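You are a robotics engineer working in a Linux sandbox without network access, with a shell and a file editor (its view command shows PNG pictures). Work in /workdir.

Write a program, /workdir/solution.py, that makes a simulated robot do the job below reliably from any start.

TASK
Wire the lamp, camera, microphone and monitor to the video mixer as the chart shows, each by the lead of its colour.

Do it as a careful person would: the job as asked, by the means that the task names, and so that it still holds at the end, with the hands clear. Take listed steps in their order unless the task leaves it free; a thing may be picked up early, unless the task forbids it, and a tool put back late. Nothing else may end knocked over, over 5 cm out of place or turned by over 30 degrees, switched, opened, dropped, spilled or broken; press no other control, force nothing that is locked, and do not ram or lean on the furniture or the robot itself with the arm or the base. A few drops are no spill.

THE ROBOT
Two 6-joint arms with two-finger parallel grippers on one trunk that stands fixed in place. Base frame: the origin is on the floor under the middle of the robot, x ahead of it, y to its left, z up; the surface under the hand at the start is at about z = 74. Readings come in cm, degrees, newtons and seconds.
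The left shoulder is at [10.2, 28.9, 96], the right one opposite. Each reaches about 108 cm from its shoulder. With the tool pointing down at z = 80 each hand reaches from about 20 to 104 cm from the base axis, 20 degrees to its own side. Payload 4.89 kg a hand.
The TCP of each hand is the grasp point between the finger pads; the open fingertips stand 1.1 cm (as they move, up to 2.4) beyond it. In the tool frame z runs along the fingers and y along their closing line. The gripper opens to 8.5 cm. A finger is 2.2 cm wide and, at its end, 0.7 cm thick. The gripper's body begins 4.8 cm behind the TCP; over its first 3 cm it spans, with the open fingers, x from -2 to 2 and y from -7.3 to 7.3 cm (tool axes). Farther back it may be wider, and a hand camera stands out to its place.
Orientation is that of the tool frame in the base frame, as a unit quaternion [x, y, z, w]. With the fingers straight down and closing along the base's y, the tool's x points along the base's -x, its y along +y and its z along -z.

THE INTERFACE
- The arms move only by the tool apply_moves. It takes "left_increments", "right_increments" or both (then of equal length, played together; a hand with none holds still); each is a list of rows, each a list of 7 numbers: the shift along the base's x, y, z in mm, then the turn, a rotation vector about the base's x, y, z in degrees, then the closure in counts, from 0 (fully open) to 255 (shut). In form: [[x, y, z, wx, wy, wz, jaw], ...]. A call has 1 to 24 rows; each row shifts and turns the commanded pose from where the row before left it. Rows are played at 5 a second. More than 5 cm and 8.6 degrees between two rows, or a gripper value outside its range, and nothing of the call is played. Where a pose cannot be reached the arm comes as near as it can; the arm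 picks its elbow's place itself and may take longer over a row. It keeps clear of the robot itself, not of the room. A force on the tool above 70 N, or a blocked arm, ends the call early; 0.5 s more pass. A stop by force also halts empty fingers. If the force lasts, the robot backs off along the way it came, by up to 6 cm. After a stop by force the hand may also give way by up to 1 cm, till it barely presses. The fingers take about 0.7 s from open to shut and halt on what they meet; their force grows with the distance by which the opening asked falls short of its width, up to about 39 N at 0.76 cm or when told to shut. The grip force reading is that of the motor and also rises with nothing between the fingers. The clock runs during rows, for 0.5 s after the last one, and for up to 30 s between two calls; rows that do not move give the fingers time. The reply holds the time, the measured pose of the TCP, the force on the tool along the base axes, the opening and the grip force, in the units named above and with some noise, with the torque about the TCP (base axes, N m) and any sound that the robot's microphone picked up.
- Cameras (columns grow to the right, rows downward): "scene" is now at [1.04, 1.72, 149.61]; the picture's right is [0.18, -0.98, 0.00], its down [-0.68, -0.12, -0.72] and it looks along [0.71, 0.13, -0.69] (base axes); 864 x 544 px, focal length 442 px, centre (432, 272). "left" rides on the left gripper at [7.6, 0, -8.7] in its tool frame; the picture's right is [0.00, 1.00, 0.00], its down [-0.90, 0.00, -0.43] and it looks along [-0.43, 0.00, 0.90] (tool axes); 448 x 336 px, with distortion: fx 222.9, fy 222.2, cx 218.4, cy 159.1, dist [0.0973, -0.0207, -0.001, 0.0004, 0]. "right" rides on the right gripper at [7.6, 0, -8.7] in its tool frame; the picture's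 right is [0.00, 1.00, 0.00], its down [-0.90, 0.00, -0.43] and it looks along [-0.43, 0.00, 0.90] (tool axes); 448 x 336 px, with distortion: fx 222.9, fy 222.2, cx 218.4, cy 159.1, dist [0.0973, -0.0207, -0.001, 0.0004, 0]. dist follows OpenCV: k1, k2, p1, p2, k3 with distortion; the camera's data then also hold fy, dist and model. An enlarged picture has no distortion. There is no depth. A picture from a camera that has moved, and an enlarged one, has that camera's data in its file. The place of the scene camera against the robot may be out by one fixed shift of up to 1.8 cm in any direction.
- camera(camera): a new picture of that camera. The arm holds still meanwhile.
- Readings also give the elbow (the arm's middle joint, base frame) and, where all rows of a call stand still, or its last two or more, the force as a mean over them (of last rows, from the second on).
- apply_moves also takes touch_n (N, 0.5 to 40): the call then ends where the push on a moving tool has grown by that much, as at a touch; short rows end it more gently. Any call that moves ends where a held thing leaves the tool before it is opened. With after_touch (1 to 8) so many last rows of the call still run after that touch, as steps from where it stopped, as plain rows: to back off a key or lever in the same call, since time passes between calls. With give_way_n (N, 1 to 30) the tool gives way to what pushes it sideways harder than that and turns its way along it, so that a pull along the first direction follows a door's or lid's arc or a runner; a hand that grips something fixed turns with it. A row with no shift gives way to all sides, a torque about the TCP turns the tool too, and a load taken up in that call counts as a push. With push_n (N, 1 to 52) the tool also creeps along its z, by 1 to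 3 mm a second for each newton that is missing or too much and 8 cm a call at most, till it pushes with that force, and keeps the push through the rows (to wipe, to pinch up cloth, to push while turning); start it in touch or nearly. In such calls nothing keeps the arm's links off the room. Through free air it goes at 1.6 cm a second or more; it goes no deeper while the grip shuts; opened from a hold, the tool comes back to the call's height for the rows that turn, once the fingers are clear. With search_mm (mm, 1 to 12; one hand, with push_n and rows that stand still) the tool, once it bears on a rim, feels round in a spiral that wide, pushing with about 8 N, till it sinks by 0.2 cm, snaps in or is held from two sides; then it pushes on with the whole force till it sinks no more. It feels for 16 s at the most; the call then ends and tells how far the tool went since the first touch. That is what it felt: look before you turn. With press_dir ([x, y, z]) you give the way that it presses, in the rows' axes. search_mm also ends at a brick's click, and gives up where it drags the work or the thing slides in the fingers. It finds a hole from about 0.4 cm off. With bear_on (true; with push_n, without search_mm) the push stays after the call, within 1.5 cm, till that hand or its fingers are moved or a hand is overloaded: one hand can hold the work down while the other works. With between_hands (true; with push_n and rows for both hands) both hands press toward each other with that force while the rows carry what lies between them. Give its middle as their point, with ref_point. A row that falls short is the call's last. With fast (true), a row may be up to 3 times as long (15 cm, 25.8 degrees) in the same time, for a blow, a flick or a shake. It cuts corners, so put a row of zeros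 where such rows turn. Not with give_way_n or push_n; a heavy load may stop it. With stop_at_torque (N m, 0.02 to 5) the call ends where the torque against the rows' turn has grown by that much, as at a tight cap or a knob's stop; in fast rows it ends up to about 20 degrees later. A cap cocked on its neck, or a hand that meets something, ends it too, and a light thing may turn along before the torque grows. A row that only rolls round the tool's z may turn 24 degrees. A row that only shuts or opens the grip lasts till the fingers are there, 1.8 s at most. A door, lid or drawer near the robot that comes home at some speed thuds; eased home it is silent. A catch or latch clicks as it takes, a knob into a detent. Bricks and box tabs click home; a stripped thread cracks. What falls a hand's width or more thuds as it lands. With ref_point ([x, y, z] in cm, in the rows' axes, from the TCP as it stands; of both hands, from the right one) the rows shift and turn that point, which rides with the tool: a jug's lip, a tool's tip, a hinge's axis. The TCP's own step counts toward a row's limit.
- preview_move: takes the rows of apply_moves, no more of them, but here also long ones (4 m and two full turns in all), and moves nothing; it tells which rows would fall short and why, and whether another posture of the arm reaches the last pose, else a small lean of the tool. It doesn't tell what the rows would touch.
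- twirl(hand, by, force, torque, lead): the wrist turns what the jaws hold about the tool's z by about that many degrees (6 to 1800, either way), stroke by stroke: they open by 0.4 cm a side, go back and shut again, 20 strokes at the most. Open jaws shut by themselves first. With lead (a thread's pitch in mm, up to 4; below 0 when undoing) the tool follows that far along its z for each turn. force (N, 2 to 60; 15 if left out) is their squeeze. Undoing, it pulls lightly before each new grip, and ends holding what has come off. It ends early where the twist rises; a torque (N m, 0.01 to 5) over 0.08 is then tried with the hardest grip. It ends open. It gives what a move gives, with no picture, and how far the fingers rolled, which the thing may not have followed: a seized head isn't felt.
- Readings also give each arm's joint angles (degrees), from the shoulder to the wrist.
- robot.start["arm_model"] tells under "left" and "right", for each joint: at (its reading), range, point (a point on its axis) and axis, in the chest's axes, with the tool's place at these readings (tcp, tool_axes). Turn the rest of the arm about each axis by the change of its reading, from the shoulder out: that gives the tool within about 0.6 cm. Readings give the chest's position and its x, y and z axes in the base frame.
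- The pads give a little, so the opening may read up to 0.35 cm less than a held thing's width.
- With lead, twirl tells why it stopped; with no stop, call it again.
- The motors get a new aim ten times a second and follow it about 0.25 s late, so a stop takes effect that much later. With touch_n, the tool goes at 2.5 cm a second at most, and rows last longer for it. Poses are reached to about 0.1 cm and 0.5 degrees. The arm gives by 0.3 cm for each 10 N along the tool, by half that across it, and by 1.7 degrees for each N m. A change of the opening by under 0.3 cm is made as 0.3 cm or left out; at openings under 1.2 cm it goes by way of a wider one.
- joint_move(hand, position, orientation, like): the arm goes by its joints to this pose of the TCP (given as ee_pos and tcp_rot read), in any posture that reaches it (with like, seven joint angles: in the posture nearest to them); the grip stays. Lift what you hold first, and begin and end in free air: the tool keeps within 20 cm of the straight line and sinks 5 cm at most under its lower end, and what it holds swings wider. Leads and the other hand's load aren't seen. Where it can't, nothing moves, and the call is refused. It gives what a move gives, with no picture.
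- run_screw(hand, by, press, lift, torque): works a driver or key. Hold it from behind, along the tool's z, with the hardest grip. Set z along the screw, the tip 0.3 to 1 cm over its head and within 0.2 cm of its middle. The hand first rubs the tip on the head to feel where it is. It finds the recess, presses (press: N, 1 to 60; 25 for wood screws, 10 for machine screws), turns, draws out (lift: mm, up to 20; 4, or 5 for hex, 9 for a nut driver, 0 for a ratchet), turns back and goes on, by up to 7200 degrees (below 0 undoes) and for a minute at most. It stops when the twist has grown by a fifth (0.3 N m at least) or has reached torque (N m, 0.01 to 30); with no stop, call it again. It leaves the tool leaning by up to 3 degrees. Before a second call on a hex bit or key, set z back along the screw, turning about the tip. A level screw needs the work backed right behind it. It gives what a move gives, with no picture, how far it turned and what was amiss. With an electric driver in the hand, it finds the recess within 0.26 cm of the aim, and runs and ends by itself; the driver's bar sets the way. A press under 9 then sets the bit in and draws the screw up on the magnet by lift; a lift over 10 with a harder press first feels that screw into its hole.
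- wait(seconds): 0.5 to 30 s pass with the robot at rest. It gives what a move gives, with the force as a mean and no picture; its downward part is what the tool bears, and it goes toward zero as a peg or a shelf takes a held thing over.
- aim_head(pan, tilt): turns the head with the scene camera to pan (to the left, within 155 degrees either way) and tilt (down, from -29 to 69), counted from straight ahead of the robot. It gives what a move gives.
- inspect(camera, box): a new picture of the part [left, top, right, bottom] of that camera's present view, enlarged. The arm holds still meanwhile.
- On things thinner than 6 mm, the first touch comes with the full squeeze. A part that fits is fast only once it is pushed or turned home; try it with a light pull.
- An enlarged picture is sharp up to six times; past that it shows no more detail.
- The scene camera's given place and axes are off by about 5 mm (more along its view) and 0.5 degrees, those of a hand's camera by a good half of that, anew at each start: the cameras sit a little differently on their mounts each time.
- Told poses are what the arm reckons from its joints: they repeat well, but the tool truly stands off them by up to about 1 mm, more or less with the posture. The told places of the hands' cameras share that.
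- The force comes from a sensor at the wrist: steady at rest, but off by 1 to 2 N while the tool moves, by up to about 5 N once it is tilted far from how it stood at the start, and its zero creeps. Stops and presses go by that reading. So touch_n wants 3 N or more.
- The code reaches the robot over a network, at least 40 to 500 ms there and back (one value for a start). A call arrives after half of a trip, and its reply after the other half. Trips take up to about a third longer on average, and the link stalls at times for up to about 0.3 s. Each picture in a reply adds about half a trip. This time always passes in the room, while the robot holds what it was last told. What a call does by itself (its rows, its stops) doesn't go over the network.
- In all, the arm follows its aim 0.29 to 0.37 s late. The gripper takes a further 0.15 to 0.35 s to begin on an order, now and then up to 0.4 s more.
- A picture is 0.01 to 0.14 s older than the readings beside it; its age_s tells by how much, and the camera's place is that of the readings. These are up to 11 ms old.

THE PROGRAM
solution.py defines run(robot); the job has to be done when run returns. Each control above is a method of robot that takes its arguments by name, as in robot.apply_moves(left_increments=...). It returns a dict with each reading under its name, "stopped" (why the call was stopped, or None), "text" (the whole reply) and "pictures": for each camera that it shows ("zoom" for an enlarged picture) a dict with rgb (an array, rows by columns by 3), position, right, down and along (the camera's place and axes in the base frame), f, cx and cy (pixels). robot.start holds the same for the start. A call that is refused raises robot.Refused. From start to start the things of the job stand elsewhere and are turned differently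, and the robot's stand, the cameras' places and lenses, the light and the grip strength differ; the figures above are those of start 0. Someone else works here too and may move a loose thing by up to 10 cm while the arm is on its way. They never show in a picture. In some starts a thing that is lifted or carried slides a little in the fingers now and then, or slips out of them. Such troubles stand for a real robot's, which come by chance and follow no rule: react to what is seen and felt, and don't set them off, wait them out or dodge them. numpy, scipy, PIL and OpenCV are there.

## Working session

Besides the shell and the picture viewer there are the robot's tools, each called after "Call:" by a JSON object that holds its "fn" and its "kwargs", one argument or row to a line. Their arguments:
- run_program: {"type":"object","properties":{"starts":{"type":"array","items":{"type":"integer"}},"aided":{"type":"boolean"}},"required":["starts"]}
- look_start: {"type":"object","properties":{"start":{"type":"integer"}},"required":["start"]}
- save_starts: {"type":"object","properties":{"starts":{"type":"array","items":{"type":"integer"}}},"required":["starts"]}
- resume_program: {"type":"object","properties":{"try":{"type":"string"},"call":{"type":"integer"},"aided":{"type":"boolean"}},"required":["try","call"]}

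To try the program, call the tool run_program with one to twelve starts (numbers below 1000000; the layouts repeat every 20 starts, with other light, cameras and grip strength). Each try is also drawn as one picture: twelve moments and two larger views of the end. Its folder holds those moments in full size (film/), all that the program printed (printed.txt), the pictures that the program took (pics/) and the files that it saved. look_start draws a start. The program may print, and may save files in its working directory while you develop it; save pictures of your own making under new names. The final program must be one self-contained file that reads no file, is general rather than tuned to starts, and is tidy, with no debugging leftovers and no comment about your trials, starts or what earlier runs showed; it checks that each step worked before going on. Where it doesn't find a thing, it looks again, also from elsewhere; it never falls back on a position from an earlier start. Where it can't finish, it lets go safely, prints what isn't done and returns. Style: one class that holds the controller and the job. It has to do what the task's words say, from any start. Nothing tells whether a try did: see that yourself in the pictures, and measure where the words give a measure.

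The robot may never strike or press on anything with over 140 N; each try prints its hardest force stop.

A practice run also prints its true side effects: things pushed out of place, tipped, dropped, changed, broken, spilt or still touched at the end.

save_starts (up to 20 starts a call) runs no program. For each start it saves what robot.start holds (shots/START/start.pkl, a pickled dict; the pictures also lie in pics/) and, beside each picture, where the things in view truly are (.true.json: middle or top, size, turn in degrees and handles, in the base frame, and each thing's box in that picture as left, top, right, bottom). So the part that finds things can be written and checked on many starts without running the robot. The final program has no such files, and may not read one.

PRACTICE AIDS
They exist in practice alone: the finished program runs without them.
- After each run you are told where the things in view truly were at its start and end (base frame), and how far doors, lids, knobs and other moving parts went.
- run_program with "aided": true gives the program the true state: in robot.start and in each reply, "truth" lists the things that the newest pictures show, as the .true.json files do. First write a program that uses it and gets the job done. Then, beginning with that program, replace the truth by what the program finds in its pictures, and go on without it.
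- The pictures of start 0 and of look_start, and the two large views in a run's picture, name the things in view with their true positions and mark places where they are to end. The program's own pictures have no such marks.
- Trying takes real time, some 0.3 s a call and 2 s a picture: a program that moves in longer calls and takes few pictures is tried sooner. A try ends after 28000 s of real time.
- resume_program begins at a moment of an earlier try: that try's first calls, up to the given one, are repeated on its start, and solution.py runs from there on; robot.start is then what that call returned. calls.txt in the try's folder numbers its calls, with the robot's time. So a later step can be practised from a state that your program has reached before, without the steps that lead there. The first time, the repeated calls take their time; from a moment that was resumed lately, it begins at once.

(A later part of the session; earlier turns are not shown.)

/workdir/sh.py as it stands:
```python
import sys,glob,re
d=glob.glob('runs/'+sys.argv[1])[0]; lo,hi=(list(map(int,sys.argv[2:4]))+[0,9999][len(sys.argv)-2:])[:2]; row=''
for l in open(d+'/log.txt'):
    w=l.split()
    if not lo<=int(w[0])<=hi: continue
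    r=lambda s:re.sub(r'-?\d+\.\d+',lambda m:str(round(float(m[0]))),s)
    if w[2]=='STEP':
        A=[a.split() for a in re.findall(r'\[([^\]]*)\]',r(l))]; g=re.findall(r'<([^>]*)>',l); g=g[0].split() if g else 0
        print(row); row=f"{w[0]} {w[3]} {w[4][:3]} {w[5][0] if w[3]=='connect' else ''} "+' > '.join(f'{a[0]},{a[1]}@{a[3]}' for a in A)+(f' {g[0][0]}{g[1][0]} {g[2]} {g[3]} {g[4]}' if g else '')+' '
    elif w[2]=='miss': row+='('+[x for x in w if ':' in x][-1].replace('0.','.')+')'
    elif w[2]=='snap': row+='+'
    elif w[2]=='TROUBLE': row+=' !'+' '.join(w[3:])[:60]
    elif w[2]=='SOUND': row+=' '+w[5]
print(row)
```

Call:
{"fn": "run_program", "kwargs": {
  "starts": [475,472,467,468,464,461,460,474,471,477,478,466]
}}

```text
start 475: the program ran to its end; ended at 1281 s after 778 calls; force stops 1, the hardest at 70 N; side effects: none; picture: runs/062_start475/film.png
truly, at the start (base frame, cm): red lead middle [79.8, 37.7, 74.3]; red plug middle [73.1, 48.2, 74.6], turned -113.0 degrees; red plug middle [67.6, 35.3, 74.6], turned -113.0 degrees; blue lead middle [78.4, 5.6, 74.3]; blue plug middle [72.5, 16.5, 74.6], turned -117.0 degrees; blue plug middle [66.2, 4.0, 74.6], turned -117.0 degrees; yellow lead middle [85.0, -0.4, 74.3]; yellow plug middle [75.7, -8.8, 74.7], turned -81.0 degrees; yellow plug middle [73.7, 5.0, 74.6], turned -82.0 degrees; green lead middle [77.9, -10.9, 74.3]; green plug middle [73.2, -22.3, 74.6], turned -57.0 degrees; green plug middle [65.5, -10.6, 74.6], turned -57.0 degrees; field monitor middle [89.2, -21.0, 83.0], turned -98.0 degrees; video lamp middle [88.8, 41.9, 84.3], turned -89.0 degrees; video camera middle [89.1, 28.6, 82.1], turned -90.0 degrees; desk microphone middle [92.2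, -6.2, 84.0], turned -92.0 degrees
truly, at the end (base frame, cm): red lead middle [80.6, 29.7, 79.0]; red plug middle [81.8, 41.8, 77.0], turned 91.0 degrees; red plug middle [85.7, 19.8, 80.3], turned -100.0 degrees; blue lead middle [81.0, 25.8, 79.5]; blue plug middle [85.0, 15.9, 80.4], turned 81.0 degrees; blue plug middle [81.5, 28.6, 77.0], turned 90.0 degrees; yellow lead middle [82.6, 1.0, 78.4]; yellow plug middle [85.4, -6.0, 77.0], turned 89.0 degrees; yellow plug middle [83.6, 8.0, 80.1], turned -101.0 degrees; green lead middle [83.3, -7.3, 82.1]; green plug middle [82.2, -19.9, 77.0], turned 80.0 degrees; green plug middle [82.9, 4.1, 80.4], turned -100.0 degrees
truly, parts that move: brown carton right wall turns from 90 (shut) to 0 (open) degrees: 2 at the start, 2 to 2 on the way, 2 at the end; brown carton right bottom flap turns from 90 (shut) to 0 (open) degrees: -0 at the start, -0 to -0 on the way, -0 at the end
Setback with the LAMP lead: stopped in row 6 (right hand): the held thing left the tool; the commanded pose is now the measured one
Setback with the MIC lead: the cable has caught on something
Setback with the MIC lead: stopped in row 2 (left hand): the force on the tool passed its limit at 70 N (the readings are from after the stop); the commanded pose is now the measured one
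Setback with the MIC lead: the MIXER is not where it was seen
All four leads are plugged in.

start 472: the program ran to its end; ended at 1126 s after 576 calls; force stops 0; side effects: none; picture: runs/062_start472/film.png
truly, at the start (base frame, cm): red lead middle [72.3, 39.6, 74.3]; red plug middle [65.4, 49.9, 74.6], turned -112.0 degrees; red plug middle [60.2, 36.9, 74.6], turned -112.0 degrees; blue lead middle [74.1, 19.6, 74.6]; blue plug middle [71.1, 26.0, 74.6], turned -110.0 degrees; blue plug middle [66.4, 12.8, 74.6], turned -110.0 degrees; yellow lead middle [73.2, -3.3, 74.3]; yellow plug middle [61.2, -6.8, 74.6], turned -107.0 degrees; yellow plug middle [65.4, 6.5, 74.6], turned -107.0 degrees; green lead middle [67.6, -18.7, 74.3]; green plug middle [60.3, -28.6, 74.6], turned -71.0 degrees; green plug middle [55.7, -15.4, 74.6], turned -71.0 degrees; video lamp middle [79.4, 41.6, 84.3], turned -86.0 degrees; video camera middle [81.8, 28.4, 82.0], turned -92.0 degrees; field monitor middle [81.8, -20.7, 83.0], turned -97.0 degrees; video mixer middle [81.3, 9.9, 76.4], turned -90.0 degrees
truly, at the end (base frame, cm): red lead middle [72.7, 26.2, 78.5]; red plug middle [72.3, 41.1, 77.0], turned 97.0 degrees; red plug middle [78.5, 17.8, 80.3], turned -89.0 degrees; blue lead middle [73.2, 24.0, 79.4]; blue plug middle [78.5, 13.8, 80.4], turned 92.0 degrees; blue plug middle [74.2, 28.6, 77.0], turned 89.0 degrees; yellow lead middle [75.4, -4.1, 78.8]; yellow plug middle [78.6, 5.8, 80.1], turned -90.0 degrees; yellow plug middle [77.4, -7.0, 77.0], turned 91.0 degrees; green lead middle [73.0, -5.9, 79.1]; green plug middle [78.7, 1.8, 80.4], turned -89.0 degrees; green plug middle [74.8, -19.7, 77.0], turned 81.0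 degrees
truly, parts that move: brown carton right top flap turns from 90 (shut) to 0 (open) degrees: -0 at the start, -0 to -0 on the way, -0 at the end
Setback with the CAMERA lead: the blue plug does not show clearly
All four leads are plugged in.

start 467: the program ran to its end; ended at 3294 s after 1852 calls; force stops 0; side effects: none; picture: runs/062_start467/film.png
truly, at the start (base frame, cm): red lead middle [72.8, 25.1, 74.4]; red plug middle [67.6, 36.2, 74.6], turned -119.0 degrees; red plug middle [60.3, 24.3, 74.6], turned -120.0 degrees; blue lead middle [74.4, 22.5, 74.3]; blue plug middle [64.6, 30.3, 74.6], turned -96.0 degrees; blue plug middle [63.8, 16.3, 74.6], turned -95.0 degrees; yellow lead middle [78.5, -7.9, 74.3]; yellow plug middle [68.3, -15.1, 74.6], turned -88.0 degrees; yellow plug middle [67.9, -1.1, 74.6], turned -89.0 degrees; green lead middle [64.9, -31.4, 74.3]; green plug middle [55.0, -38.7, 74.6], turned -88.0 degrees; green plug middle [54.5, -24.7, 74.6], turned -88.0 degrees; field monitor middle [81.5, -29.0, 83.0], turned -90.0 degrees; desk microphone middle [81.5, -17.0, 84.0], turned -90.0 degrees; video camera middle [86.0, 18.5, 82.0], turned -93.0 degrees; video lamp middle [83.3, 32.7, 84.2], turned -75.0 degrees
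truly, at the end (base frame, cm): red lead middle [66.3, 19.8, 75.2]; red plug middle [77.9, 31.2, 77.1], turned 106.0 degrees; red plug middle [55.0, 23.3, 74.9], turned -174.0 degrees; blue lead middle [66.1, 21.8, 75.1]; blue plug middle [53.3, 12.7, 75.1], turned -130.0 degrees; blue plug middle [78.5, 18.9, 77.0], turned 87.0 degrees; yellow lead middle [60.1, -5.1, 74.6]; yellow plug middle [53.1, -15.0, 74.6], turned -29.0 degrees; yellow plug middle [60.5, 4.4, 74.8], turned 102.0 degrees; green lead middle [60.9, -19.1, 75.1]; green plug middle [53.7, -10.5, 75.0], turned 137.0 degrees; green plug middle [75.4, -29.0, 77.0], turned 89.0 degrees; brown carton back bottom flap middle [61.1, 80.0, 75.3], turned to 0.0 degrees (shut 90.0, open 0.0)
truly, parts that move: brown carton right bottom flap turns from 90 (shut) to 0 (open) degrees: -0 at the start, -0 to -0 on the way, -0 at the end; brown carton back bottom flap turns from 90 (shut) to 0 (open) degrees: 0 at the start, 0 to 0 on the way, 0 at the end; brown carton back wall turns from 90 (shut) to 0 (open) degrees: 178 at the start, 178 to 178 on the way, 178 at the end; brown carton right top flap turns from 90 (shut) to 0 (open) degrees: -0 at the start, -0 to -0 on the way, -0 at the end
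Setback: the MONITOR is not where it was seen
Setback with the MIC lead: the plug has slid in the fingers
Setback with the MONITOR lead: the plug did not go in
Setback with the MIC lead: the plug has slid in the fingers
Setback with the MIC lead: the plug has slid in the fingers
Setback with the MIC lead: the plug has slid in the fingers
Setback with the MIC lead: the plug has slid in the fingers
Setback with the CAMERA lead: the plug did not go in
Setback with the LAMP lead: the plug has slid in the fingers
Setback with the MIC lead: the plug has slid in the fingers
Setback with the LAMP lead: the plug has slid in the fingers
Setback with the MIC lead: the plug has slid in the fingers
Setback with the MIC lead: stopped in row 2 (left hand): the held thing left the tool; the commanded pose is now the measured one
Setback with the CAMERA lead: the plug did not go in
Setback with the CAMERA lead: the fingers closed to 2.44 cm on the blue plug
Setback with the LAMP lead: the plug has slid in the fingers
Setback with the CAMERA lead: the plug has slid in the fingers
Setback with the CAMERA lead: the fingers closed to 1.23 cm on the blue plug
Setback with the LAMP lead: the plug has slid in the fingers
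Setback with the MIC lead: stopped in row 2 (right hand): the held thing left the tool; the commanded pose is now the measured one
Setback with the MIC lead: the plug has slid in the fingers
Setback with the MIC lead: the plug has slid in the fingers
Setback with the MONITOR lead: the plug did not go in
Setback with the MONITOR lead: the plug did not go in
Setback with the MONITOR lead: the plug did not go in
Setback with the MONITOR lead: the fingers closed to 1.21 cm on the green plug
Setback with the MONITOR lead: the plug has slid in the fingers
Setback with the MONITOR lead: stopped in row 18 (right hand): the held thing left the tool; the commanded pose is now the measured one
Setback with the MONITOR lead: the plug has slid in the fingers
Setback with the MONITOR lead: stopped in row 2 (right hand): the held thing left the tool; the commanded pose is now the measured one
Not plugged in: LAMP lead at the mixer, CAMERA lead at the mixer, MIC lead at the device, MIC lead at the mixer, MONITOR lead at the mixer

start 468: the program ran to its end; ended at 750 s after 455 calls; force stops 0; side effects: none; picture: runs/062_start468/film.png
truly, at the start (base frame, cm): red lead middle [71.4, 40.7, 74.3]; red plug middle [64.4, 50.9, 74.6], turned -111.0 degrees; red plug middle [59.4, 37.8, 74.6], turned -111.0 degrees; blue lead middle [71.6, 5.5, 74.3]; blue plug middle [62.8, 14.1, 74.6], turned -100.0 degrees; blue plug middle [60.3, 0.3, 74.6], turned -100.0 degrees; yellow lead middle [75.9, 1.9, 74.4]; yellow plug middle [68.1, -8.0, 74.6], turned -72.0 degrees; yellow plug middle [63.7, 5.2, 74.6], turned -73.0 degrees; green lead middle [71.4, -16.2, 74.3]; green plug middle [64.1, -26.2, 74.6], turned -70.0 degrees; green plug middle [59.4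, -13.0, 74.6], turned -70.0 degrees; video camera middle [82.0, 28.5, 82.0], turned -87.0 degrees; video lamp middle [86.2, 41.8, 84.2], turned -89.0 degrees; desk microphone middle [81.5, -7.0, 84.0], turned -90.0 degrees; field monitor middle [85.3, -19.9, 83.0], turned -88.0 degrees
truly, at the end (base frame, cm): red lead middle [78.0, 28.5, 81.5]; red plug middle [79.2, 41.6, 77.0], turned 91.0 degrees; red plug middle [81.7, 18.0, 80.3], turned -88.0 degrees; blue lead middle [78.6, 21.2, 83.1]; blue plug middle [74.4, 28.1, 77.0], turned 93.0 degrees; blue plug middle [81.8, 14.0, 80.4], turned -89.0 degrees; yellow lead middle [78.5, 1.1, 79.9]; yellow plug middle [74.7, -7.0, 77.0], turned 90.0 degrees; yellow plug middle [81.9, 6.0, 80.1], turned -89.0 degrees; green lead middle [78.9, -8.7, 80.7]; green plug middle [78.3, -20.1, 77.0], turned 93.0 degrees; green plug middle [82.0, 2.0, 80.4], turned -90.0 degrees
truly, parts that move: brown carton right bottom flap turns from 90 (shut) to 0 (open) degrees: -0 at the start, -0 to -0 on the way, -0 at the end
All four leads are plugged in.

start 464: the program ran to its end; ended at 950 s after 593 calls; force stops 0; side effects: none; picture: runs/062_start464/film.png
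truly, at the start (base frame, cm): red lead middle [72.8, 41.9, 74.3]; red plug middle [61.9, 47.8, 74.6], turned -84.0 degrees; red plug middle [63.4, 33.9, 74.6], turned -84.0 degrees; blue lead middle [76.8, 14.9, 74.3]; blue plug middle [66.7, 22.1, 74.6], turned -91.0 degrees; blue plug middle [66.5, 8.1, 74.6], turned -91.0 degrees; yellow lead middle [73.3, 2.9, 74.4]; yellow plug middle [66.6, 0.7, 74.6], turned -89.0 degrees; yellow plug middle [66.2, 14.7, 74.6], turned -89.0 degrees; green lead middle [75.5, -23.2, 74.5]; green plug middle [71.3, -28.4, 74.6], turned -88.0 degrees; green plug middle [70.8, -14.4, 74.6], turned -88.0 degrees; video lamp middle [85.4, 36.7, 84.2], turned -90.0 degrees; video camera middle [82.1, 23.5, 82.1], turned -87.0 degrees; field monitor middle [81.5, -24.0, 83.0], turned -90.0 degrees; red tape gun middle [72.4, 60.4, 76.9], turned 10.0 degrees
truly, at the end (base frame, cm): red lead middle [77.3, 25.1, 79.9]; red plug middle [78.4, 36.7, 77.1], turned 91.0 degrees; red plug middle [79.7, 13.4, 80.3], turned -89.0 degrees; blue lead middle [74.4, 12.0, 78.3]; blue plug middle [74.6, 23.1, 77.0], turned 93.0 degrees; blue plug middle [79.8, 9.4, 80.3], turned -90.0 degrees; yellow lead middle [74.9, 0.5, 78.0]; yellow plug middle [72.5, -9.8, 77.0], turned -99.0 degrees; yellow plug middle [79.8, 1.4, 80.1], turned -90.0 degrees; green lead middle [75.2, -12.3, 81.0]; green plug middle [74.4, -24.0, 77.0], turned 89.0 degrees; green plug middle [79.8, -2.6, 80.4], turned -90.0 degrees; brown carton right bottom flap middle [61.5, 81.5, 74.6], turned to -0.0 degrees (shut 90.0, open 0.0)
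truly, parts that move: brown carton right bottom flap turns from 90 (shut) to 0 (open) degrees: -0 at the start, -0 to -0 on the way, -0 at the end; brown carton right wall turns from 90 (shut) to 0 (open) degrees: 2 at the start, 2 to 2 on the way, 2 at the end
Setback with the MIC lead: the plug did not go in
Setback with the MIC lead: the fingers missed the yellow plug
All four leads are plugged in.

start 461: the program ran to its end; ended at 718 s after 447 calls; force stops 0; side effects: none; picture: runs/062_start461/film.png
truly, at the start (base frame, cm): red lead middle [70.3, 39.9, 74.3]; red plug middle [58.9, 44.9, 74.6], turned -79.0 degrees; red plug middle [61.5, 31.2, 74.6], turned -79.0 degrees; blue lead middle [76.2, 13.5, 74.3]; blue plug middle [67.3, 22.2, 74.6], turned -100.0 degrees; blue plug middle [64.9, 8.4, 74.6], turned -100.0 degrees; yellow lead middle [70.5, -12.4, 74.3]; yellow plug middle [64.0, -23.1, 74.6], turned -66.0 degrees; yellow plug middle [58.1, -10.4, 74.6], turned -66.0 degrees; green lead middle [66.8, -27.4, 74.3]; green plug middle [57.2, -35.1, 74.6], turned -86.0 degrees; green plug middle [56.1, -21.2, 74.6], turned -85.0 degrees; video camera middle [81.8, 23.3, 82.1], turned -91.0 degrees; field monitor middle [86.3, -26.5, 83.0], turned -104.0 degrees; video lamp middle [83.8, 37.1, 84.2], turned -80.0 degrees; desk microphone middle [84.0, -11.9, 84.0], turned -90.0 degrees
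truly, at the end (base frame, cm): red lead middle [73.7, 24.2, 78.8]; red plug middle [81.1, 13.0, 80.3], turned -90.0 degrees; red plug middle [76.8, 35.9, 77.0], turned 100.0 degrees; blue lead middle [77.7, 14.5, 80.5]; blue plug middle [74.2, 23.4, 77.0], turned 91.0 degrees; blue plug middle [81.1, 9.0, 80.3], turned -92.0 degrees; yellow lead middle [78.9, -3.3, 81.9]; yellow plug middle [77.2, -12.0, 77.0], turned 90.0 degrees; yellow plug middle [80.9, 1.0, 80.1], turned -91.0 degrees; green lead middle [79.7, -12.5, 83.9]; green plug middle [79.5, -24.7, 77.0], turned 76.0 degrees; green plug middle [80.8, -3.0, 80.4], turned -91.0 degrees; brown carton right bottom flap middle [61.5, 81.5, 74.6], turned to -0.0 degrees (shut 90.0, open 0.0)
truly, parts that move: brown carton right bottom flap turns from 90 (shut) to 0 (open) degrees: -0 at the start, -0 to -0 on the way, -0 at the end
All four leads are plugged in.

start 460: the program ran to its end; ended at 832 s after 428 calls; force stops 0; side effects: none; picture: runs/062_start460/film.png
truly, at the start (base frame, cm): red lead middle [85.6, 35.9, 74.4]; red plug middle [79.4, 46.6, 74.6], turned -107.0 degrees; red plug middle [72.9, 31.3, 74.6], turned -104.0 degrees; blue lead middle [85.8, 35.5, 74.3]; blue plug middle [73.9, 39.4, 74.6], turned -77.0 degrees; blue plug middle [78.1, 25.4, 74.6], turned -69.0 degrees; yellow lead middle [82.7, 13.1, 74.3]; yellow plug middle [72.9, 5.3, 74.6], turned -85.0 degrees; yellow plug middle [71.7, 19.2, 74.6], turned -85.0 degrees; green lead middle [78.7, -7.6, 74.3]; green plug middle [68.1, -13.9, 74.6], turned -94.0 degrees; green plug middle [69.0, 0.1, 74.6], turned -94.0 degrees; video camera middle [91.0, 29.1, 82.1], turned -87.0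 degrees; desk microphone middle [91.5, -7.0, 84.0], turned -90.0 degrees
truly, at the end (base frame, cm): red lead middle [86.2, 30.0, 79.4]; red plug middle [92.2, 18.4, 80.4], turned -95.0 degrees; red plug middle [91.9, 41.8, 77.0], turned 108.0 degrees; blue lead middle [84.2, 24.2, 79.4]; blue plug middle [91.7, 14.4, 80.3], turned -96.0 degrees; blue plug middle [83.6, 28.7, 77.0], turned 95.0 degrees; yellow lead middle [86.8, 2.1, 79.6]; yellow plug middle [90.8, 6.4, 80.1], turned -97.0 degrees; yellow plug middle [84.7, -7.0, 77.0], turned 90.0 degrees; green lead middle [84.5, -10.5, 80.1]; green plug middle [84.3, -18.8, 77.0], turned 86.0 degrees; green plug middle [90.3, 2.4, 80.4], turned -98.0 degrees
truly, parts that move: brown carton right wall turns from 90 (shut) to 0 (open) degrees: 2 at the start, 2 to 2 on the way, 2 at the end; brown carton right bottom flap turns from 90 (shut) to 0 (open) degrees: -0 at the start, -0 to -0 on the way, -0 at the end
All four leads are plugged in.

start 474: the program ran to its end; ended at 841 s after 469 calls; force stops 0; side effects: none; picture: runs/062_start474/film.png
truly, at the start (base frame, cm): red lead middle [71.9, 41.4, 74.3]; red plug middle [59.8, 43.8, 74.6], turned -67.0 degrees; red plug middle [65.2, 30.9, 74.6], turned -67.0 degrees; blue lead middle [73.6, 15.4, 74.4]; blue plug middle [68.3, 21.4, 74.6], turned -88.0 degrees; blue plug middle [68.9, 7.4, 74.6], turned -88.0 degrees; yellow lead middle [74.2, -5.7, 74.4]; yellow plug middle [65.5, -14.3, 74.6], turned -102.0 degrees; yellow plug middle [68.3, -0.6, 74.6], turned -102.0 degrees; green lead middle [76.7, -26.9, 74.3]; green plug middle [65.8, -32.8, 74.6], turned -96.0 degrees; green plug middle [67.3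, -18.9, 74.6], turned -96.0 degrees; field monitor middle [82.0, -24.7, 83.1], turned -92.0 degrees; desk microphone middle [85.7, -11.3, 84.0], turned -91.0 degrees; video camera middle [79.6, 23.7, 82.0], turned -86.0 degrees; video lamp middle [83.1, 37.2, 84.3], turned -85.0 degrees
truly, at the end (base frame, cm): red lead middle [75.5, 27.2, 82.0]; red plug middle [79.6, 13.6, 80.4], turned -89.0 degrees; red plug middle [76.1, 36.6, 77.0], turned 96.0 degrees; blue lead middle [75.5, 14.1, 80.5]; blue plug middle [72.0, 23.1, 77.0], turned 94.0 degrees; blue plug middle [79.6, 9.5, 80.3], turned -89.0 degrees; yellow lead middle [77.0, -0.3, 80.7]; yellow plug middle [78.9, -11.2, 77.0], turned 89.0 degrees; yellow plug middle [79.6, 1.5, 80.1], turned -91.0 degrees; green lead middle [71.5, -13.3, 79.2]; green plug middle [79.6, -2.5, 80.4], turned -90.0 degrees; green plug middle [74.8, -24.4, 77.0], turned 87.0 degrees; brown carton right bottom flap middle [61.5, 81.5, 74.6], turned to -0.0 degrees (shut 90.0, open 0.0)
truly, parts that move: brown carton right bottom flap turns from 90 (shut) to 0 (open) degrees: -0 at the start, -0 to -0 on the way, -0 at the end
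All four leads are plugged in.

start 471: the program ran to its end; ended at 994 s after 503 calls; force stops 0; side effects: none; picture: runs/062_start471/film.png
truly, at the start (base frame, cm): red lead middle [75.7, 36.3, 74.3]; red plug middle [71.9, 45.9, 74.6], turned -117.0 degrees; red plug middle [65.5, 33.4, 74.6], turned -117.0 degrees; blue lead middle [68.6, 23.7, 74.3]; blue plug middle [58.7, 32.7, 74.6], turned -91.0 degrees; blue plug middle [58.5, 18.7, 74.6], turned -91.0 degrees; yellow lead middle [75.1, -15.3, 75.0]; yellow plug middle [65.3, -23.6, 74.6], turned -120.0 degrees; yellow plug middle [72.3, -11.5, 74.6], turned -120.0 degrees; green lead middle [73.0, -24.1, 74.3]; green plug middle [68.0, -30.7, 74.6], turned -70.0 degrees; green plug middle [63.1, -17.6, 74.6], turned -70.0 degrees; field monitor middle [80.7, -24.5, 83.0], turned -86.0 degrees; video camera middle [83.2, 23.8, 82.0], turned -89.0 degrees; video lamp middle [83.3, 36.6, 84.2], turned -94.0 degrees; desk microphone middle [83.3, -11.7, 84.0], turned -91.0 degrees
truly, at the end (base frame, cm): red lead middle [76.3, 24.7, 82.2]; red plug middle [76.2, 37.1, 76.9], turned 86.0 degrees; red plug middle [79.6, 13.5, 80.3], turned -91.0 degrees; blue lead middle [72.2, 13.3, 78.8]; blue plug middle [79.6, 9.5, 80.4], turned -92.0 degrees; blue plug middle [75.6, 23.7, 77.0], turned 91.0 degrees; yellow lead middle [75.1, -9.0, 81.1]; yellow plug middle [79.6, 1.5, 80.1], turned -91.0 degrees; yellow plug middle [76.5, -11.6, 77.0], turned 89.0 degrees; green lead middle [75.9, -13.7, 81.7]; green plug middle [73.7, -25.0, 77.0], turned 94.0 degrees; green plug middle [79.6, -2.5, 80.4], turned -90.0 degrees
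truly, parts that move: brown carton right bottom flap turns from 90 (shut) to 0 (open) degrees: -0 at the start, -0 to -0 on the way, -0 at the end; brown carton right wall turns from 90 (shut) to 0 (open) degrees: 2 at the start, 2 to 2 on the way, 2 at the end; brown carton right top flap turns from 90 (shut) to 0 (open) degrees: -0 at the start, -0 to -0 on the way, -0 at the end
All four leads are plugged in.

start 477: the program ran to its end; ended at 694 s after 384 calls; force stops 0; side effects: none; picture: runs/062_start477/film.png
truly, at the start (base frame, cm): red lead middle [71.0, 24.1, 74.3]; red plug middle [60.0, 30.0, 74.6], turned -84.0 degrees; red plug middle [61.5, 16.0, 74.6], turned -84.0 degrees; blue lead middle [68.6, 12.5, 74.4]; blue plug middle [60.8, 22.1, 74.6], turned -107.0 degrees; blue plug middle [56.9, 8.7, 74.6], turned -106.0 degrees; yellow lead middle [72.4, -0.3, 74.4]; yellow plug middle [62.3, -1.1, 74.6], turned -107.0 degrees; yellow plug middle [66.4, 12.3, 74.6], turned -107.0 degrees; green lead middle [68.4, -31.3, 74.3]; green plug middle [56.1, -32.4, 74.6], turned -119.0 degrees; green plug middle [63.0, -20.2, 74.6], turned -119.0 degrees; video camera middle [82.0, 24.0, 82.1], turned -90.0 degrees; desk microphone middle [83.3, -11.4, 84.0], turned -87.0 degrees; field monitor middle [81.9, -24.3, 83.0], turned -91.0 degrees; video lamp middle [87.1, 38.3, 84.2], turned -69.0 degrees
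truly, at the end (base frame, cm): red lead middle [77.7, 24.6, 77.5]; red plug middle [80.5, 35.8, 77.0], turned 110.0 degrees; red plug middle [79.6, 13.5, 80.3], turned -90.0 degrees; blue lead middle [78.2, 14.7, 82.0]; blue plug middle [75.5, 24.0, 77.0], turned 90.0 degrees; blue plug middle [79.6, 9.5, 80.4], turned -89.0 degrees; yellow lead middle [72.4, -3.4, 77.9]; yellow plug middle [79.6, 1.5, 80.1], turned -91.0 degrees; yellow plug middle [76.5, -11.7, 77.0], turned 93.0 degrees; green lead middle [76.6, -10.6, 80.9]; green plug middle [74.8, -24.1, 77.0], turned 87.0 degrees; green plug middle [79.6, -2.5, 80.4], turned -91.0 degrees; brown carton right bottom flap middle [61.5, 81.5, 74.6], turned to -0.0 degrees (shut 90.0, open 0.0)
truly, parts that move: brown carton right bottom flap turns from 90 (shut) to 0 (open) degrees: -0 at the start, -0 to -0 on the way, -0 at the end
Setback with the CAMERA lead: the plug did not go in
All four leads are plugged in.

start 478: the program ran to its end; ended at 621 s after 349 calls; force stops 0; side effects: none; picture: runs/062_start478/film.png
truly, at the start (base frame, cm): red lead middle [68.5, 41.6, 74.3]; red plug middle [57.8, 47.8, 74.6], turned -86.0 degrees; red plug middle [58.9, 33.8, 74.6], turned -86.0 degrees; blue lead middle [68.8, 7.6, 74.4]; blue plug middle [58.3, 10.5, 74.6], turned -80.0 degrees; blue plug middle [60.7, -3.3, 74.6], turned -80.0 degrees; yellow lead middle [72.8, 0.9, 75.1]; yellow plug middle [69.1, -1.4, 74.6], turned -76.0 degrees; yellow plug middle [65.7, 12.2, 74.6], turned -76.0 degrees; green lead middle [67.0, -16.4, 74.3]; green plug middle [56.8, -23.3, 74.6], turned -91.0 degrees; green plug middle [56.9, -9.3, 74.6], turned -91.0 degrees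; field monitor middle [81.5, -25.6, 83.0], turned -97.0 degrees; desk microphone middle [83.3, -11.3, 84.0], turned -91.0 degrees; video lamp middle [82.2, 36.5, 84.2], turned -86.0 degrees; video mixer middle [80.6, 5.0, 76.4], turned -90.0 degrees
truly, at the end (base frame, cm): red lead middle [73.5, 26.9, 80.1]; red plug middle [77.7, 13.0, 80.3], turned -89.0 degrees; red plug middle [75.2, 36.0, 77.0], turned 97.0 degrees; blue lead middle [76.9, 13.3, 80.6]; blue plug middle [74.4, 24.0, 77.0], turned 90.0 degrees; blue plug middle [77.7, 9.0, 80.4], turned 90.0 degrees; yellow lead middle [75.2, -5.4, 78.6]; yellow plug middle [76.5, -11.2, 77.0], turned 90.0 degrees; yellow plug middle [77.7, 1.0, 80.1], turned -91.0 degrees; green lead middle [77.0, -13.1, 82.2]; green plug middle [74.5, -24.8, 77.0], turned 83.0 degrees; green plug middle [77.7, -3.0, 80.4], turned -92.0 degrees; brown carton right bottom flap middle [61.5, 81.5, 74.6], turned to -0.0 degrees (shut 90.0, open 0.0)
truly, parts that move: brown carton right bottom flap turns from 90 (shut) to 0 (open) degrees: -0 at the start, -0 to -0 on the way, -0 at the end
All four leads are plugged in.

start 466: the program ran to its end; ended at 922 s after 488 calls; force stops 0; side effects: none; picture: runs/062_start466/film.png
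truly, at the start (base frame, cm): red lead middle [72.4, 28.3, 74.5]; red plug middle [67.3, 30.0, 74.6], turned -93.0 degrees; red plug middle [66.6, 16.0, 74.6], turned -93.0 degrees; blue lead middle [70.1, 11.9, 74.5]; blue plug middle [66.0, 24.5, 74.6], turned -123.0 degrees; blue plug middle [58.4, 12.8, 74.6], turned -123.0 degrees; yellow lead middle [75.3, 4.6, 74.3]; yellow plug middle [64.6, -1.9, 74.6], turned -93.0 degrees; yellow plug middle [65.2, 12.1, 74.6], turned -93.0 degrees; green lead middle [70.6, -23.7, 74.3]; green plug middle [63.0, -31.2, 74.6], turned -73.0 degrees; green plug middle [59.0, -17.8, 74.6], turned -73.0 degrees; video lamp middle [80.1, 36.9, 84.2], turned -87.0 degrees; video camera middle [79.6, 23.6, 82.0], turned -87.0 degrees; red tape gun middle [72.4, 60.4, 76.9], turned 10.0 degrees; field monitor middle [81.1, -24.6, 83.0], turned -89.0 degrees
truly, at the end (base frame, cm): red lead middle [73.1, 25.3, 79.9]; red plug middle [73.1, 36.6, 77.0], turned 93.0 degrees; red plug middle [79.0, 13.2, 80.3], turned -87.0 degrees; blue lead middle [75.5, 16.1, 84.0]; blue plug middle [72.0, 23.2, 77.0], turned 93.0 degrees; blue plug middle [79.1, 9.2, 80.4], turned -89.0 degrees; yellow lead middle [73.8, -7.2, 79.4]; yellow plug middle [72.4, -11.5, 77.0], turned 88.0 degrees; yellow plug middle [79.2, 1.2, 80.1], turned -89.0 degrees; green lead middle [75.8, -14.0, 80.0]; green plug middle [73.9, -24.7, 76.9], turned 91.0 degrees; green plug middle [79.3, -2.8, 80.4], turned -88.0 degrees
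truly, parts that move: brown carton back wall turns from 90 (shut) to 0 (open) degrees: 178 at the start, 178 to 178 on the way, 178 at the end
All four leads are plugged in.
```

```bash
cd /workdir && python sh.py 062_start467; grep -h -e " slide " -e " held " -e TROUBLE runs/062_start467/log.txt | cut -c1-150 | head -90
```

```text
 !the MONITOR is not where it was seen
121 free MIC  68,-1@181 lT -20 0.20 0 
200 connect MIC F 64,-14@205 rF 20 0.15 0  !the plug has slid in the fingers
229 connect MON F 55,-39@182 rF 20 0.15 0 (.05:12)(1.80:16) !the plug did not go in
279 connect MIC F 53,-1@173 rF 20 0.15 0  !the plug has slid in the fingers
309 connect MON F 54,-25@178 rF 20 0.15 0 (.08:12)(.11:12)+
346 shift MON  54,-40@157 > 58,-18@-100 rT 0 0.55 0 
368 shift MIC  54,-2@114 > 57,12@-100 rT 0 0.55 0 
390 connect MIC F 57,13@72 rF 20 0.15 0  !the plug has slid in the fingers
416 shift MIC  58,12@49 > 56,20@-80 lT 0 0.55 0 
438 connect MIC F 62,-8@281 rF 20 0.15 0  !the plug has slid in the fingers
464 connect MIC F 58,9@38 rF 20 0.15 0  !the plug has slid in the fingers
490 shift MIC  58,9@39 > 57,17@-80 lT 0 0.55 0 
512 shift LAM  67,37@151 > 59,44@-40 lT 0 0.20 0 
534 connect CAM F 64,17@175 lF 20 0.15 0 (.09:11)(.10:12)(.10:9)(.12:12)(.12:12)(.12:13)(.09:13)(.11:13)(.11:12) !the plug did not go in
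595 connect LAM F 59,44@145 lF 20 0.15 0  !the plug has slid in the fingers
622 connect MIC F 58,16@36 rF 20 0.15 0  !the plug has slid in the fingers
648 connect LAM F 59,25@187 lF 20 0.15 0  !the plug has slid in the fingers
678 shift MIC  63,-8@281 > 62,-13@80 rT 0 0.55 0 
700 shift CAM  65,31@150 > 60,32@-20 lT 0 0.20 0 
722 connect MIC F 62,-13@273 lF 20 0.15 0  !the plug has slid in the fingers
748 shift MIC  59,8@17 > 57,11@120 lF 35 0.55 0  !stopped in row 2 (left hand): the held thing left the tool; 
768 connect CAM F 60,33@160 lF 20 0.15 0 (.10:11)(.14:12)(.11:12)(.12:12)(.10:9)(.12:12)(.12:12)(.13:12)(.12:13) !the plug did not go in
828 shift LAM  62,20@240 > 58,22@-20 lT 0 0.55 0 
850 shift CAM  61,32@123 > 54,45@-60 lT 0 0.55 0 
878 connect CAM F 53,43@93 lF 20 0.15 0  !the fingers closed to 2.44 cm on the blue plug
899 connect LAM F 62,40@105 lF 20 0.15 0  !the plug has slid in the fingers
925 shift LAM  56,22@198 > 58,33@-100 lT 0 0.20 0 
947 shift CAM  63,20@342 > 65,9@100 lT 0 0.55 0 
970 connect CAM F 54,40@85 lF 20 0.15 0  !the plug has slid in the fingers
996 shift LAM  59,32@150 > 57,21@80 lT 0 0.20 0 
1018 connect CAM F 56,38@59 lF 20 0.15 0  !the fingers closed to 1.23 cm on the blue plug
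1039 connect CAM F 63,13@309 rF 20 0.15 0 +
1070 connect LAM F 59,22@216 rF 12 0.15 0  !the plug has slid in the fingers
1101 shift LAM  64,36@78 > 55,21@60 lT 0 0.20 0 
1124 tug LAM  64,33@-12 > 67,21@-12 
1158 shift CAM  58,26@93 > 56,37@-80 lT 0 0.20 0 
1181 shift MIC  58,9@22 > 60,13@-65 rT 20 0.55 35  !stopped in row 2 (right hand): the held thing left the tool;
1201 shift LAM  58,21@217 > 57,13@45 lT 0 0.55 -35 
1223 connect LAM F 53,23@184 rF 30 0.15 0 +
1259 shift CAM  55,36@93 > 58,19@100 lT 0 0.55 0 
1283 shift CAM  56,20@242 > 52,13@60 lT 0 0.20 0 
1307 shift LAM  57,12@192 > 55,23@-115 lT 0 0.55 -35 
1334 shift MIC  62,-13@272 > 63,-18@65 lT 0 0.55 -35 
1357 connect MIC F 63,-18@263 lF 20 0.15 0  !the plug has slid in the fingers
1384 connect MIC F 60,5@20 rF 20 0.15 0  !the plug has slid in the fingers
1410 connect MON T 58,-17@456 rT 34 0.15 0 (-.07:9)(-.05:9)(-.06:10)(-.03:11)(-.07:9)(-.06:12)(.17:9)(-.06:11)(-.06:11) !the plug did not go in
1472 shift MON  58,-17@112 > 56,-9@-80 rT 0 0.55 0 
1494 connect MON T 56,-9@487 rT 34 0.15 0 (-.07:11)(-.05:10)(-.03:11)(-.02:10)(-.05:11)(-.05:12)(-.02:10)(-.02:9)(-.02:10) !the plug did not go in
1554 shift MON  56,-9@491 > 58,-20@100 rT 0 0.55 0 
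1576 connect MON T 56,-16@178 rT 34 0.15 0 (-.02:10)(-.02:12)(-.03:9)(-.02:10)(-.03:9)(-.03:10)(-.05:9)(-.02:10)(.01:9) !the plug did not go in
1635 connect MON T 62,-8@167 rT 34 0.15 0  !the fingers closed to 1.21 cm on the green plug
1662 shift MON  63,-8@-2 > 59,-5@-40 lT 0 0.55 0 
1685 connect MON T 62,-5@209 lT 34 0.15 0  !the plug has slid in the fingers
1713 shift MON  62,-5@212 > 56,-10@40 rT 0 0.55 0 
1740 shift MON  60,-8@204 > 56,-11@40 rT 0 0.55 0 
1762 shift MON  58,-11@212 > 59,-6@-65 rT 0 0.55 35  !stopped in row 18 (right hand): the held thing left the tool
1783 connect MON T 58,-8@190 rT 34 0.15 0  !the plug has slid in the fingers
1813 shift MON  59,-9@184 > 55,-9@55 rT 35 0.55 35 
1835 shift MON  54,-10@221 > 57,-28@135 rT 0 0.55 35  !stopped in row 2 (right hand): the held thing left the tool;
61 t89 TROUBLE the MONITOR is not where it was seen
213 t328 held 1.21 [-0.02 -0.01 0 0 0] [0.05 0 2.29] [-0.3 0.6 2.7]
216 t335 slide [0 0 0 0 0] 0.08
216 t335 TROUBLE the plug has slid in the fingers
242 t390 held 2.09 [-0.02 -0 0 0 0] [-0.02 0 2.27] [-1.2 1.5 0.6]
245 t398 slide [0.02 0 0.03 0 0] 0.13
265 t420 TROUBLE the plug did not go in
292 t472 held 1.21 [0 -0 0 0 0] [0 0 2.3] [-1.4 0.9 0.8]
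295 t479 slide [0 0 0 0 0] 0.08
295 t479 TROUBLE the plug has slid in the fingers
322 t536 held 2.11 [-0.1 0.01 0 0 0] [-0.09 0 2.41] [-1.1 0.6 3]
325 t544 slide [-0 0 -0 0 0] 0.19
402 t689 held 1.28 [-0.05 -0.13 0 0 0] [0.02 0 2.33] [-0.5 -1.2 2.4]
404 t695 slide [0.01 0 0.02 0 0] 0.08
404 t695 TROUBLE the plug has slid in the fingers
450 t779 held 1.21 [-0.02 0.09 0 0 0] [0.12 -0 2.26] [-0.2 -0.4 2.1]
452 t784 slide [-0.01 0 -0.01 0 0] 0.09
452 t784 TROUBLE the plug has slid in the fingers
476 t828 held 1.67 [0.15 0.12 0 0 0] [-0.25 0 2.17] [-0.5 -1.4 -0.4]
478 t834 slide [0.34 0 0.5 0 0] 0.03
478 t834 TROUBLE the plug has slid in the fingers
547 t974 held 2.09 [0.04 -0 0 0 0] [0.06 -0 2.3] [0.7 -0.8 0.2]
550 t982 slide [0 0 -0 0 0] 0.12
581 t1021 TROUBLE the plug did not go in
607 t1076 held 1.21 [-0.14 0.1 0 0 0] [-0.13 0 2.42] [1.4 -0.1 0.4]
609 t1082 slide [0.01 0 0.01 0 0] 0.04
609 t1082 TROUBLE the plug has slid in the fingers
634 t1133 held 1.65 [0.27 0.19 0 0 0] [-0.33 0 2.5] [-1.2 -0.9 2.3]
636 t1139 slide [0.01 0 0.01 0 0] 0.06
636 t1139 TROUBLE the plug has slid in the fingers
661 t1192 held 1.21 [-0.16 -0.02 0 0 0] [-0.23 0 2.45] [0.2 -1 0.7]
664 t1200 slide [-0.08 0 -0.12 0 0] 0.04
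664 t1200 TROUBLE the plug has slid in the fingers
734 t1344 held 1.21 [-0 0.14 0 0 0] [0.15 -0 2.34] [-1.9 0.7 2.9]
736 t1349 slide [0 0 0.01 0 0] 0.04
736 t1349 TROUBLE the plug has slid in the fingers
758 t1388 TROUBLE stopped in row 2 (left hand): the held thing left the tool; the commanded pose is now the measured one
781 t1427 held 2.11 [0 -0 0 0 0] [0.05 0 2.33] [0.4 -1.1 -0.4]
784 t1434 slide [-0.01 0 -0.01 0 0] 0.16
815 t1476 TROUBLE the plug did not go in
889 t1610 TROUBLE the fingers closed to 2.44 cm on the blue plug
911 t1655 held 1.21 [0.02 -0.06 0 0 0] [0.06 -0 2.36] [0 -0.7 1.2]
913 t1660 slide [0 0 0 0 0] 0.04
913 t1660 TROUBLE the plug has slid in the fingers
982 t1796 held 2.40 [0.09 0.94 0 0 0] [-0.92 0 2.45] [0 0.3 0.8]
984 t1801 slide [-0.05 0 -0.08 0 0] 0.06
984 t1801 TROUBLE the plug has slid in the fingers
1029 t1887 TROUBLE the fingers closed to 1.23 cm on the blue plug
1051 t1929 held 2.09 [0.02 -0.02 0 0 0] [0.04 0 2.29] [-0.9 -0.2 -0.8]
1053 t1933 slide [-0 0 -0 0 0] 0.20
1084 t1988 held 1.28 [-0.17 -0.1 0 0 0] [-0.09 0 2.17] [-0.4 1.4 -0.1]
1087 t1997 slide [0 0 0.01 0 0] 0.09
1087 t1997 TROUBLE the plug has slid in the fingers
1191 t2186 TROUBLE stopped in row 2 (right hand): the held thing left the tool; the commanded pose is now the measured one
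1237 t2273 held 1.21 [0.45 0.03 0 0 0] [0.49 -0 2.22] [-1.3 2.3 0.6]
1240 t2281 slide [-0.15 0 -0.29 0 0] 0.11
1369 t2514 held 1.21 [0.03 0.23 0 0 0] [0.13 0 2.31] [-0.9 0.5 0.5]
1371 t2520 slide [0.01 0 0.01 0 0] 0.04
1371 t2520 TROUBLE the plug has slid in the fingers
1396 t2560 held 1.67 [0.34 0.11 0 0 0] [-0.42 0 2.38] [-0.8 -1.5 2.3]
1398 t2564 slide [0.02 0 0.02 0 0] 0.02
1398 t2564 TROUBLE the plug has slid in the fingers
1424 t2607 held 2.09 [-0 0.02 0 0 0] [0.06 -0 2.55] [-1 -0.3 0.5]
1427 t2614 slide [-0.02 0 -0 0 0] 0.11
1459 t2656 TROUBLE the plug did not go in
1508 t2738 held 2.11 [-0.06 0.08 0 0 0] [-0.01 0 2.58] [-0.4 1.6 0.1]
1510 t2743 slide [-0.03 0 -0 0 0] 0.11
1541 t2784 TROUBLE the plug did not go in
1590 t2871 held 2.11 [-0.07 0 0 0 0] [-0.08 0 2.52] [-0.5 3.3 0.2]
1592 t2876 slide [-0.02 0 0 0 0] 0.11
1623 t2917 TROUBLE the plug did not go in
1648 t2961 TROUBLE the fingers closed to 1.21 cm on the green plug
1699 t3046 held 2.09 [-0.06 -0.03 0 0 0] [-0.19 -0 2.94] [0 -1 0.4]
1701 t3052 slide [-0.03 0 0 0 0] 0.08
1701 t3052 TROUBLE the plug has slid in the fingers
1773 t3168 TROUBLE stopped in row 18 (right hand): the held thing left the tool; the commanded pose is now the measured one
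1797 t3204 held 2.11 [0.26 0.04 0 0 0] [-0.3 0 2.38] [-1.2 3.4 -1]
1799 t3209 slide [0.04 0 -0 0 0] 0.09
1799 t3209 TROUBLE the plug has slid in the fingers
1845 t3283 TROUBLE stopped in row 2 (right hand): the held thing left the tool; the commanded pose is now the measured one
```

```bash
cd /workdir && python sh.py 062_start475; for r in 464 477 472; do python sh.py 062_start$r | grep -e '(' -e '!'; done; grep -e strain -e wiggle runs/062*/log.txt | cut -c6-200
```

```text
45 free CAM  66,4@153 rT -20 0.20 0 
104 free MIC  74,5@188 rT -35 0.20 0 
165 free MIC  67,5@185 rT -20 0.20 0 
220 free LAM  67,35@157 rT -35 0.20 35  !stopped in row 6 (right hand): the held thing left the tool;
280 tug LAM  58,32@-32 > 67,30@-32 
309 connect LAM F 72,48@116 lF 20 0.15 0 +
338 connect MON F 73,-22@214 rF 12 0.15 0 +
368 shift CAM  72,17@490 > 62,20@-20 lT 0 0.20 0 
390 shift MIC  75,-10@186 > 69,-15@40 rT 0 0.20 0 
412 shift CAM  60,4@161 > 62,-4@100 lT 0 0.20 0 
434 connect MIC F 71,-12@207 rF 20 0.15 0 (.08:12)(.11:11)+
473 connect CAM F 62,-4@225 lF 20 0.15 0 (.09:15)(.06:14)+
509 shift LAM  59,32@138 > 62,50@-100 lT 0 0.55 0 
531 connect LAM T 62,49@80 lT 34 0.15 0 +
565 connect MON T 65,-10@219 rT 34 0.15 0 +
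599 connect MIC T 65,5@181 lT 34 0.15 0  !the cable has caught on something
630 shift MIC  65,5@190 > 60,5@0 lT 0 0.55 0 
653 connect CAM T 62,21@195 lT 34 0.15 0 +
686 shift MIC  64,5@190 > 61,1@-5 lT 0 0.55 -65  !stopped in row 2 (left hand): the force on the tool passed i
705 shift MIC  64,4@195 > 63,-1@175 rF 35 0.55 -65 
728 connect MIC T 61,-1@180 rT 34 0.15 0  !the MIXER is not where it was seen
736 connect MIC T 61,-1@180 rT 34 0.15 0 (.09:10)(.04:8)+
278 connect MIC F 67,1@194 rF 20 0.15 0 (1.77:14) !the plug did not go in
323 shift MIC  69,0@138 > 56,5@-20 rT 0 0.55 0  !the fingers missed the yellow plug
135 connect CAM F 61,22@164 lF 20 0.15 0 (.00:17)(1.33:16) !the plug did not go in
305 connect MIC T 61,-2@43 rT 34 0.15 0 (.18:11)(.08:10)+
453 connect CAM T 61,15@256 lT 34 0.15 0  !the blue plug does not show clearly
062_start460/log.txt:79 t149 strain 1.89
062_start460/log.txt:142 t266 strain 1.16
062_start460/log.txt:349 t691 wiggle -1.50 0.06
062_start461/log.txt:74 t120 strains [0 1.2 1.5 1.2 1.4 1.9 1.5 1 1.9 1.1 1.7 1.4 1.4 2 3.2 3.4 6.1 7]
062_start461/log.txt:100 t153 strain 2.13
062_start464/log.txt:76 t123 strains [0 0.4 0.3 0.4 0.5 0.7 0.7 0.2 0.8 0.8 1.2 2.1 3.2 0.2 3.6 4 5.3]
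062_start464/log.txt:103 t157 strain 1.14
062_start464/log.txt:547 t884 strain 1.07
062_start466/log.txt:81 t147 strain 1.44
062_start466/log.txt:390 t752 wiggle 1.50 0.11
062_start467/log.txt:161 t244 strain 2.88
062_start467/log.txt:184 t274 strain 0.83
062_start467/log.txt:256 t410 wiggle 3 0.05
062_start467/log.txt:1147 t2100 strain 1.00
062_start468/log.txt:80 t130 strain 4.03
062_start468/log.txt:103 t160 strain 0.95
062_start471/log.txt:493 t979 wiggle -1.50 0.06
062_start472/log.txt:77 t150 strain 1.50
062_start472/log.txt:136 t258 strain 1.27
062_start472/log.txt:323 t636 strain 2.51
062_start472/log.txt:408 t803 wiggle 1.50 0.10
062_start472/log.txt:566 t1110 wiggle 1.50 0.10
062_start474/log.txt:82 t135 strain 0.91
062_start474/log.txt:358 t661 wiggle 1.50 0.08
062_start475/log.txt:88 t139 strain 0.90
062_start475/log.txt:134 t221 strains [0 0.3 0.3 0.5 0.7 0.8 0.6 1.9 4.9 7.2]
062_start475/log.txt:149 t241 strains [0 0.5 0.9 3.4 4.8 6.1]
062_start475/log.txt:190 t316 strains [0 0.7 0.8 4.1 6.9]
062_start475/log.txt:204 t335 strains [0 0.5 3.4 4.1 4.4]
062_start475/log.txt:263 t425 strain 3.15
062_start475/log.txt:298 t477 strain 1.10
062_start477/log.txt:168 t307 wiggle 6 0.08
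062_start477/log.txt:374 t678 wiggle 1.50 0.12
062_start478/log.txt:272 t492 wiggle -1.50 0.07
```

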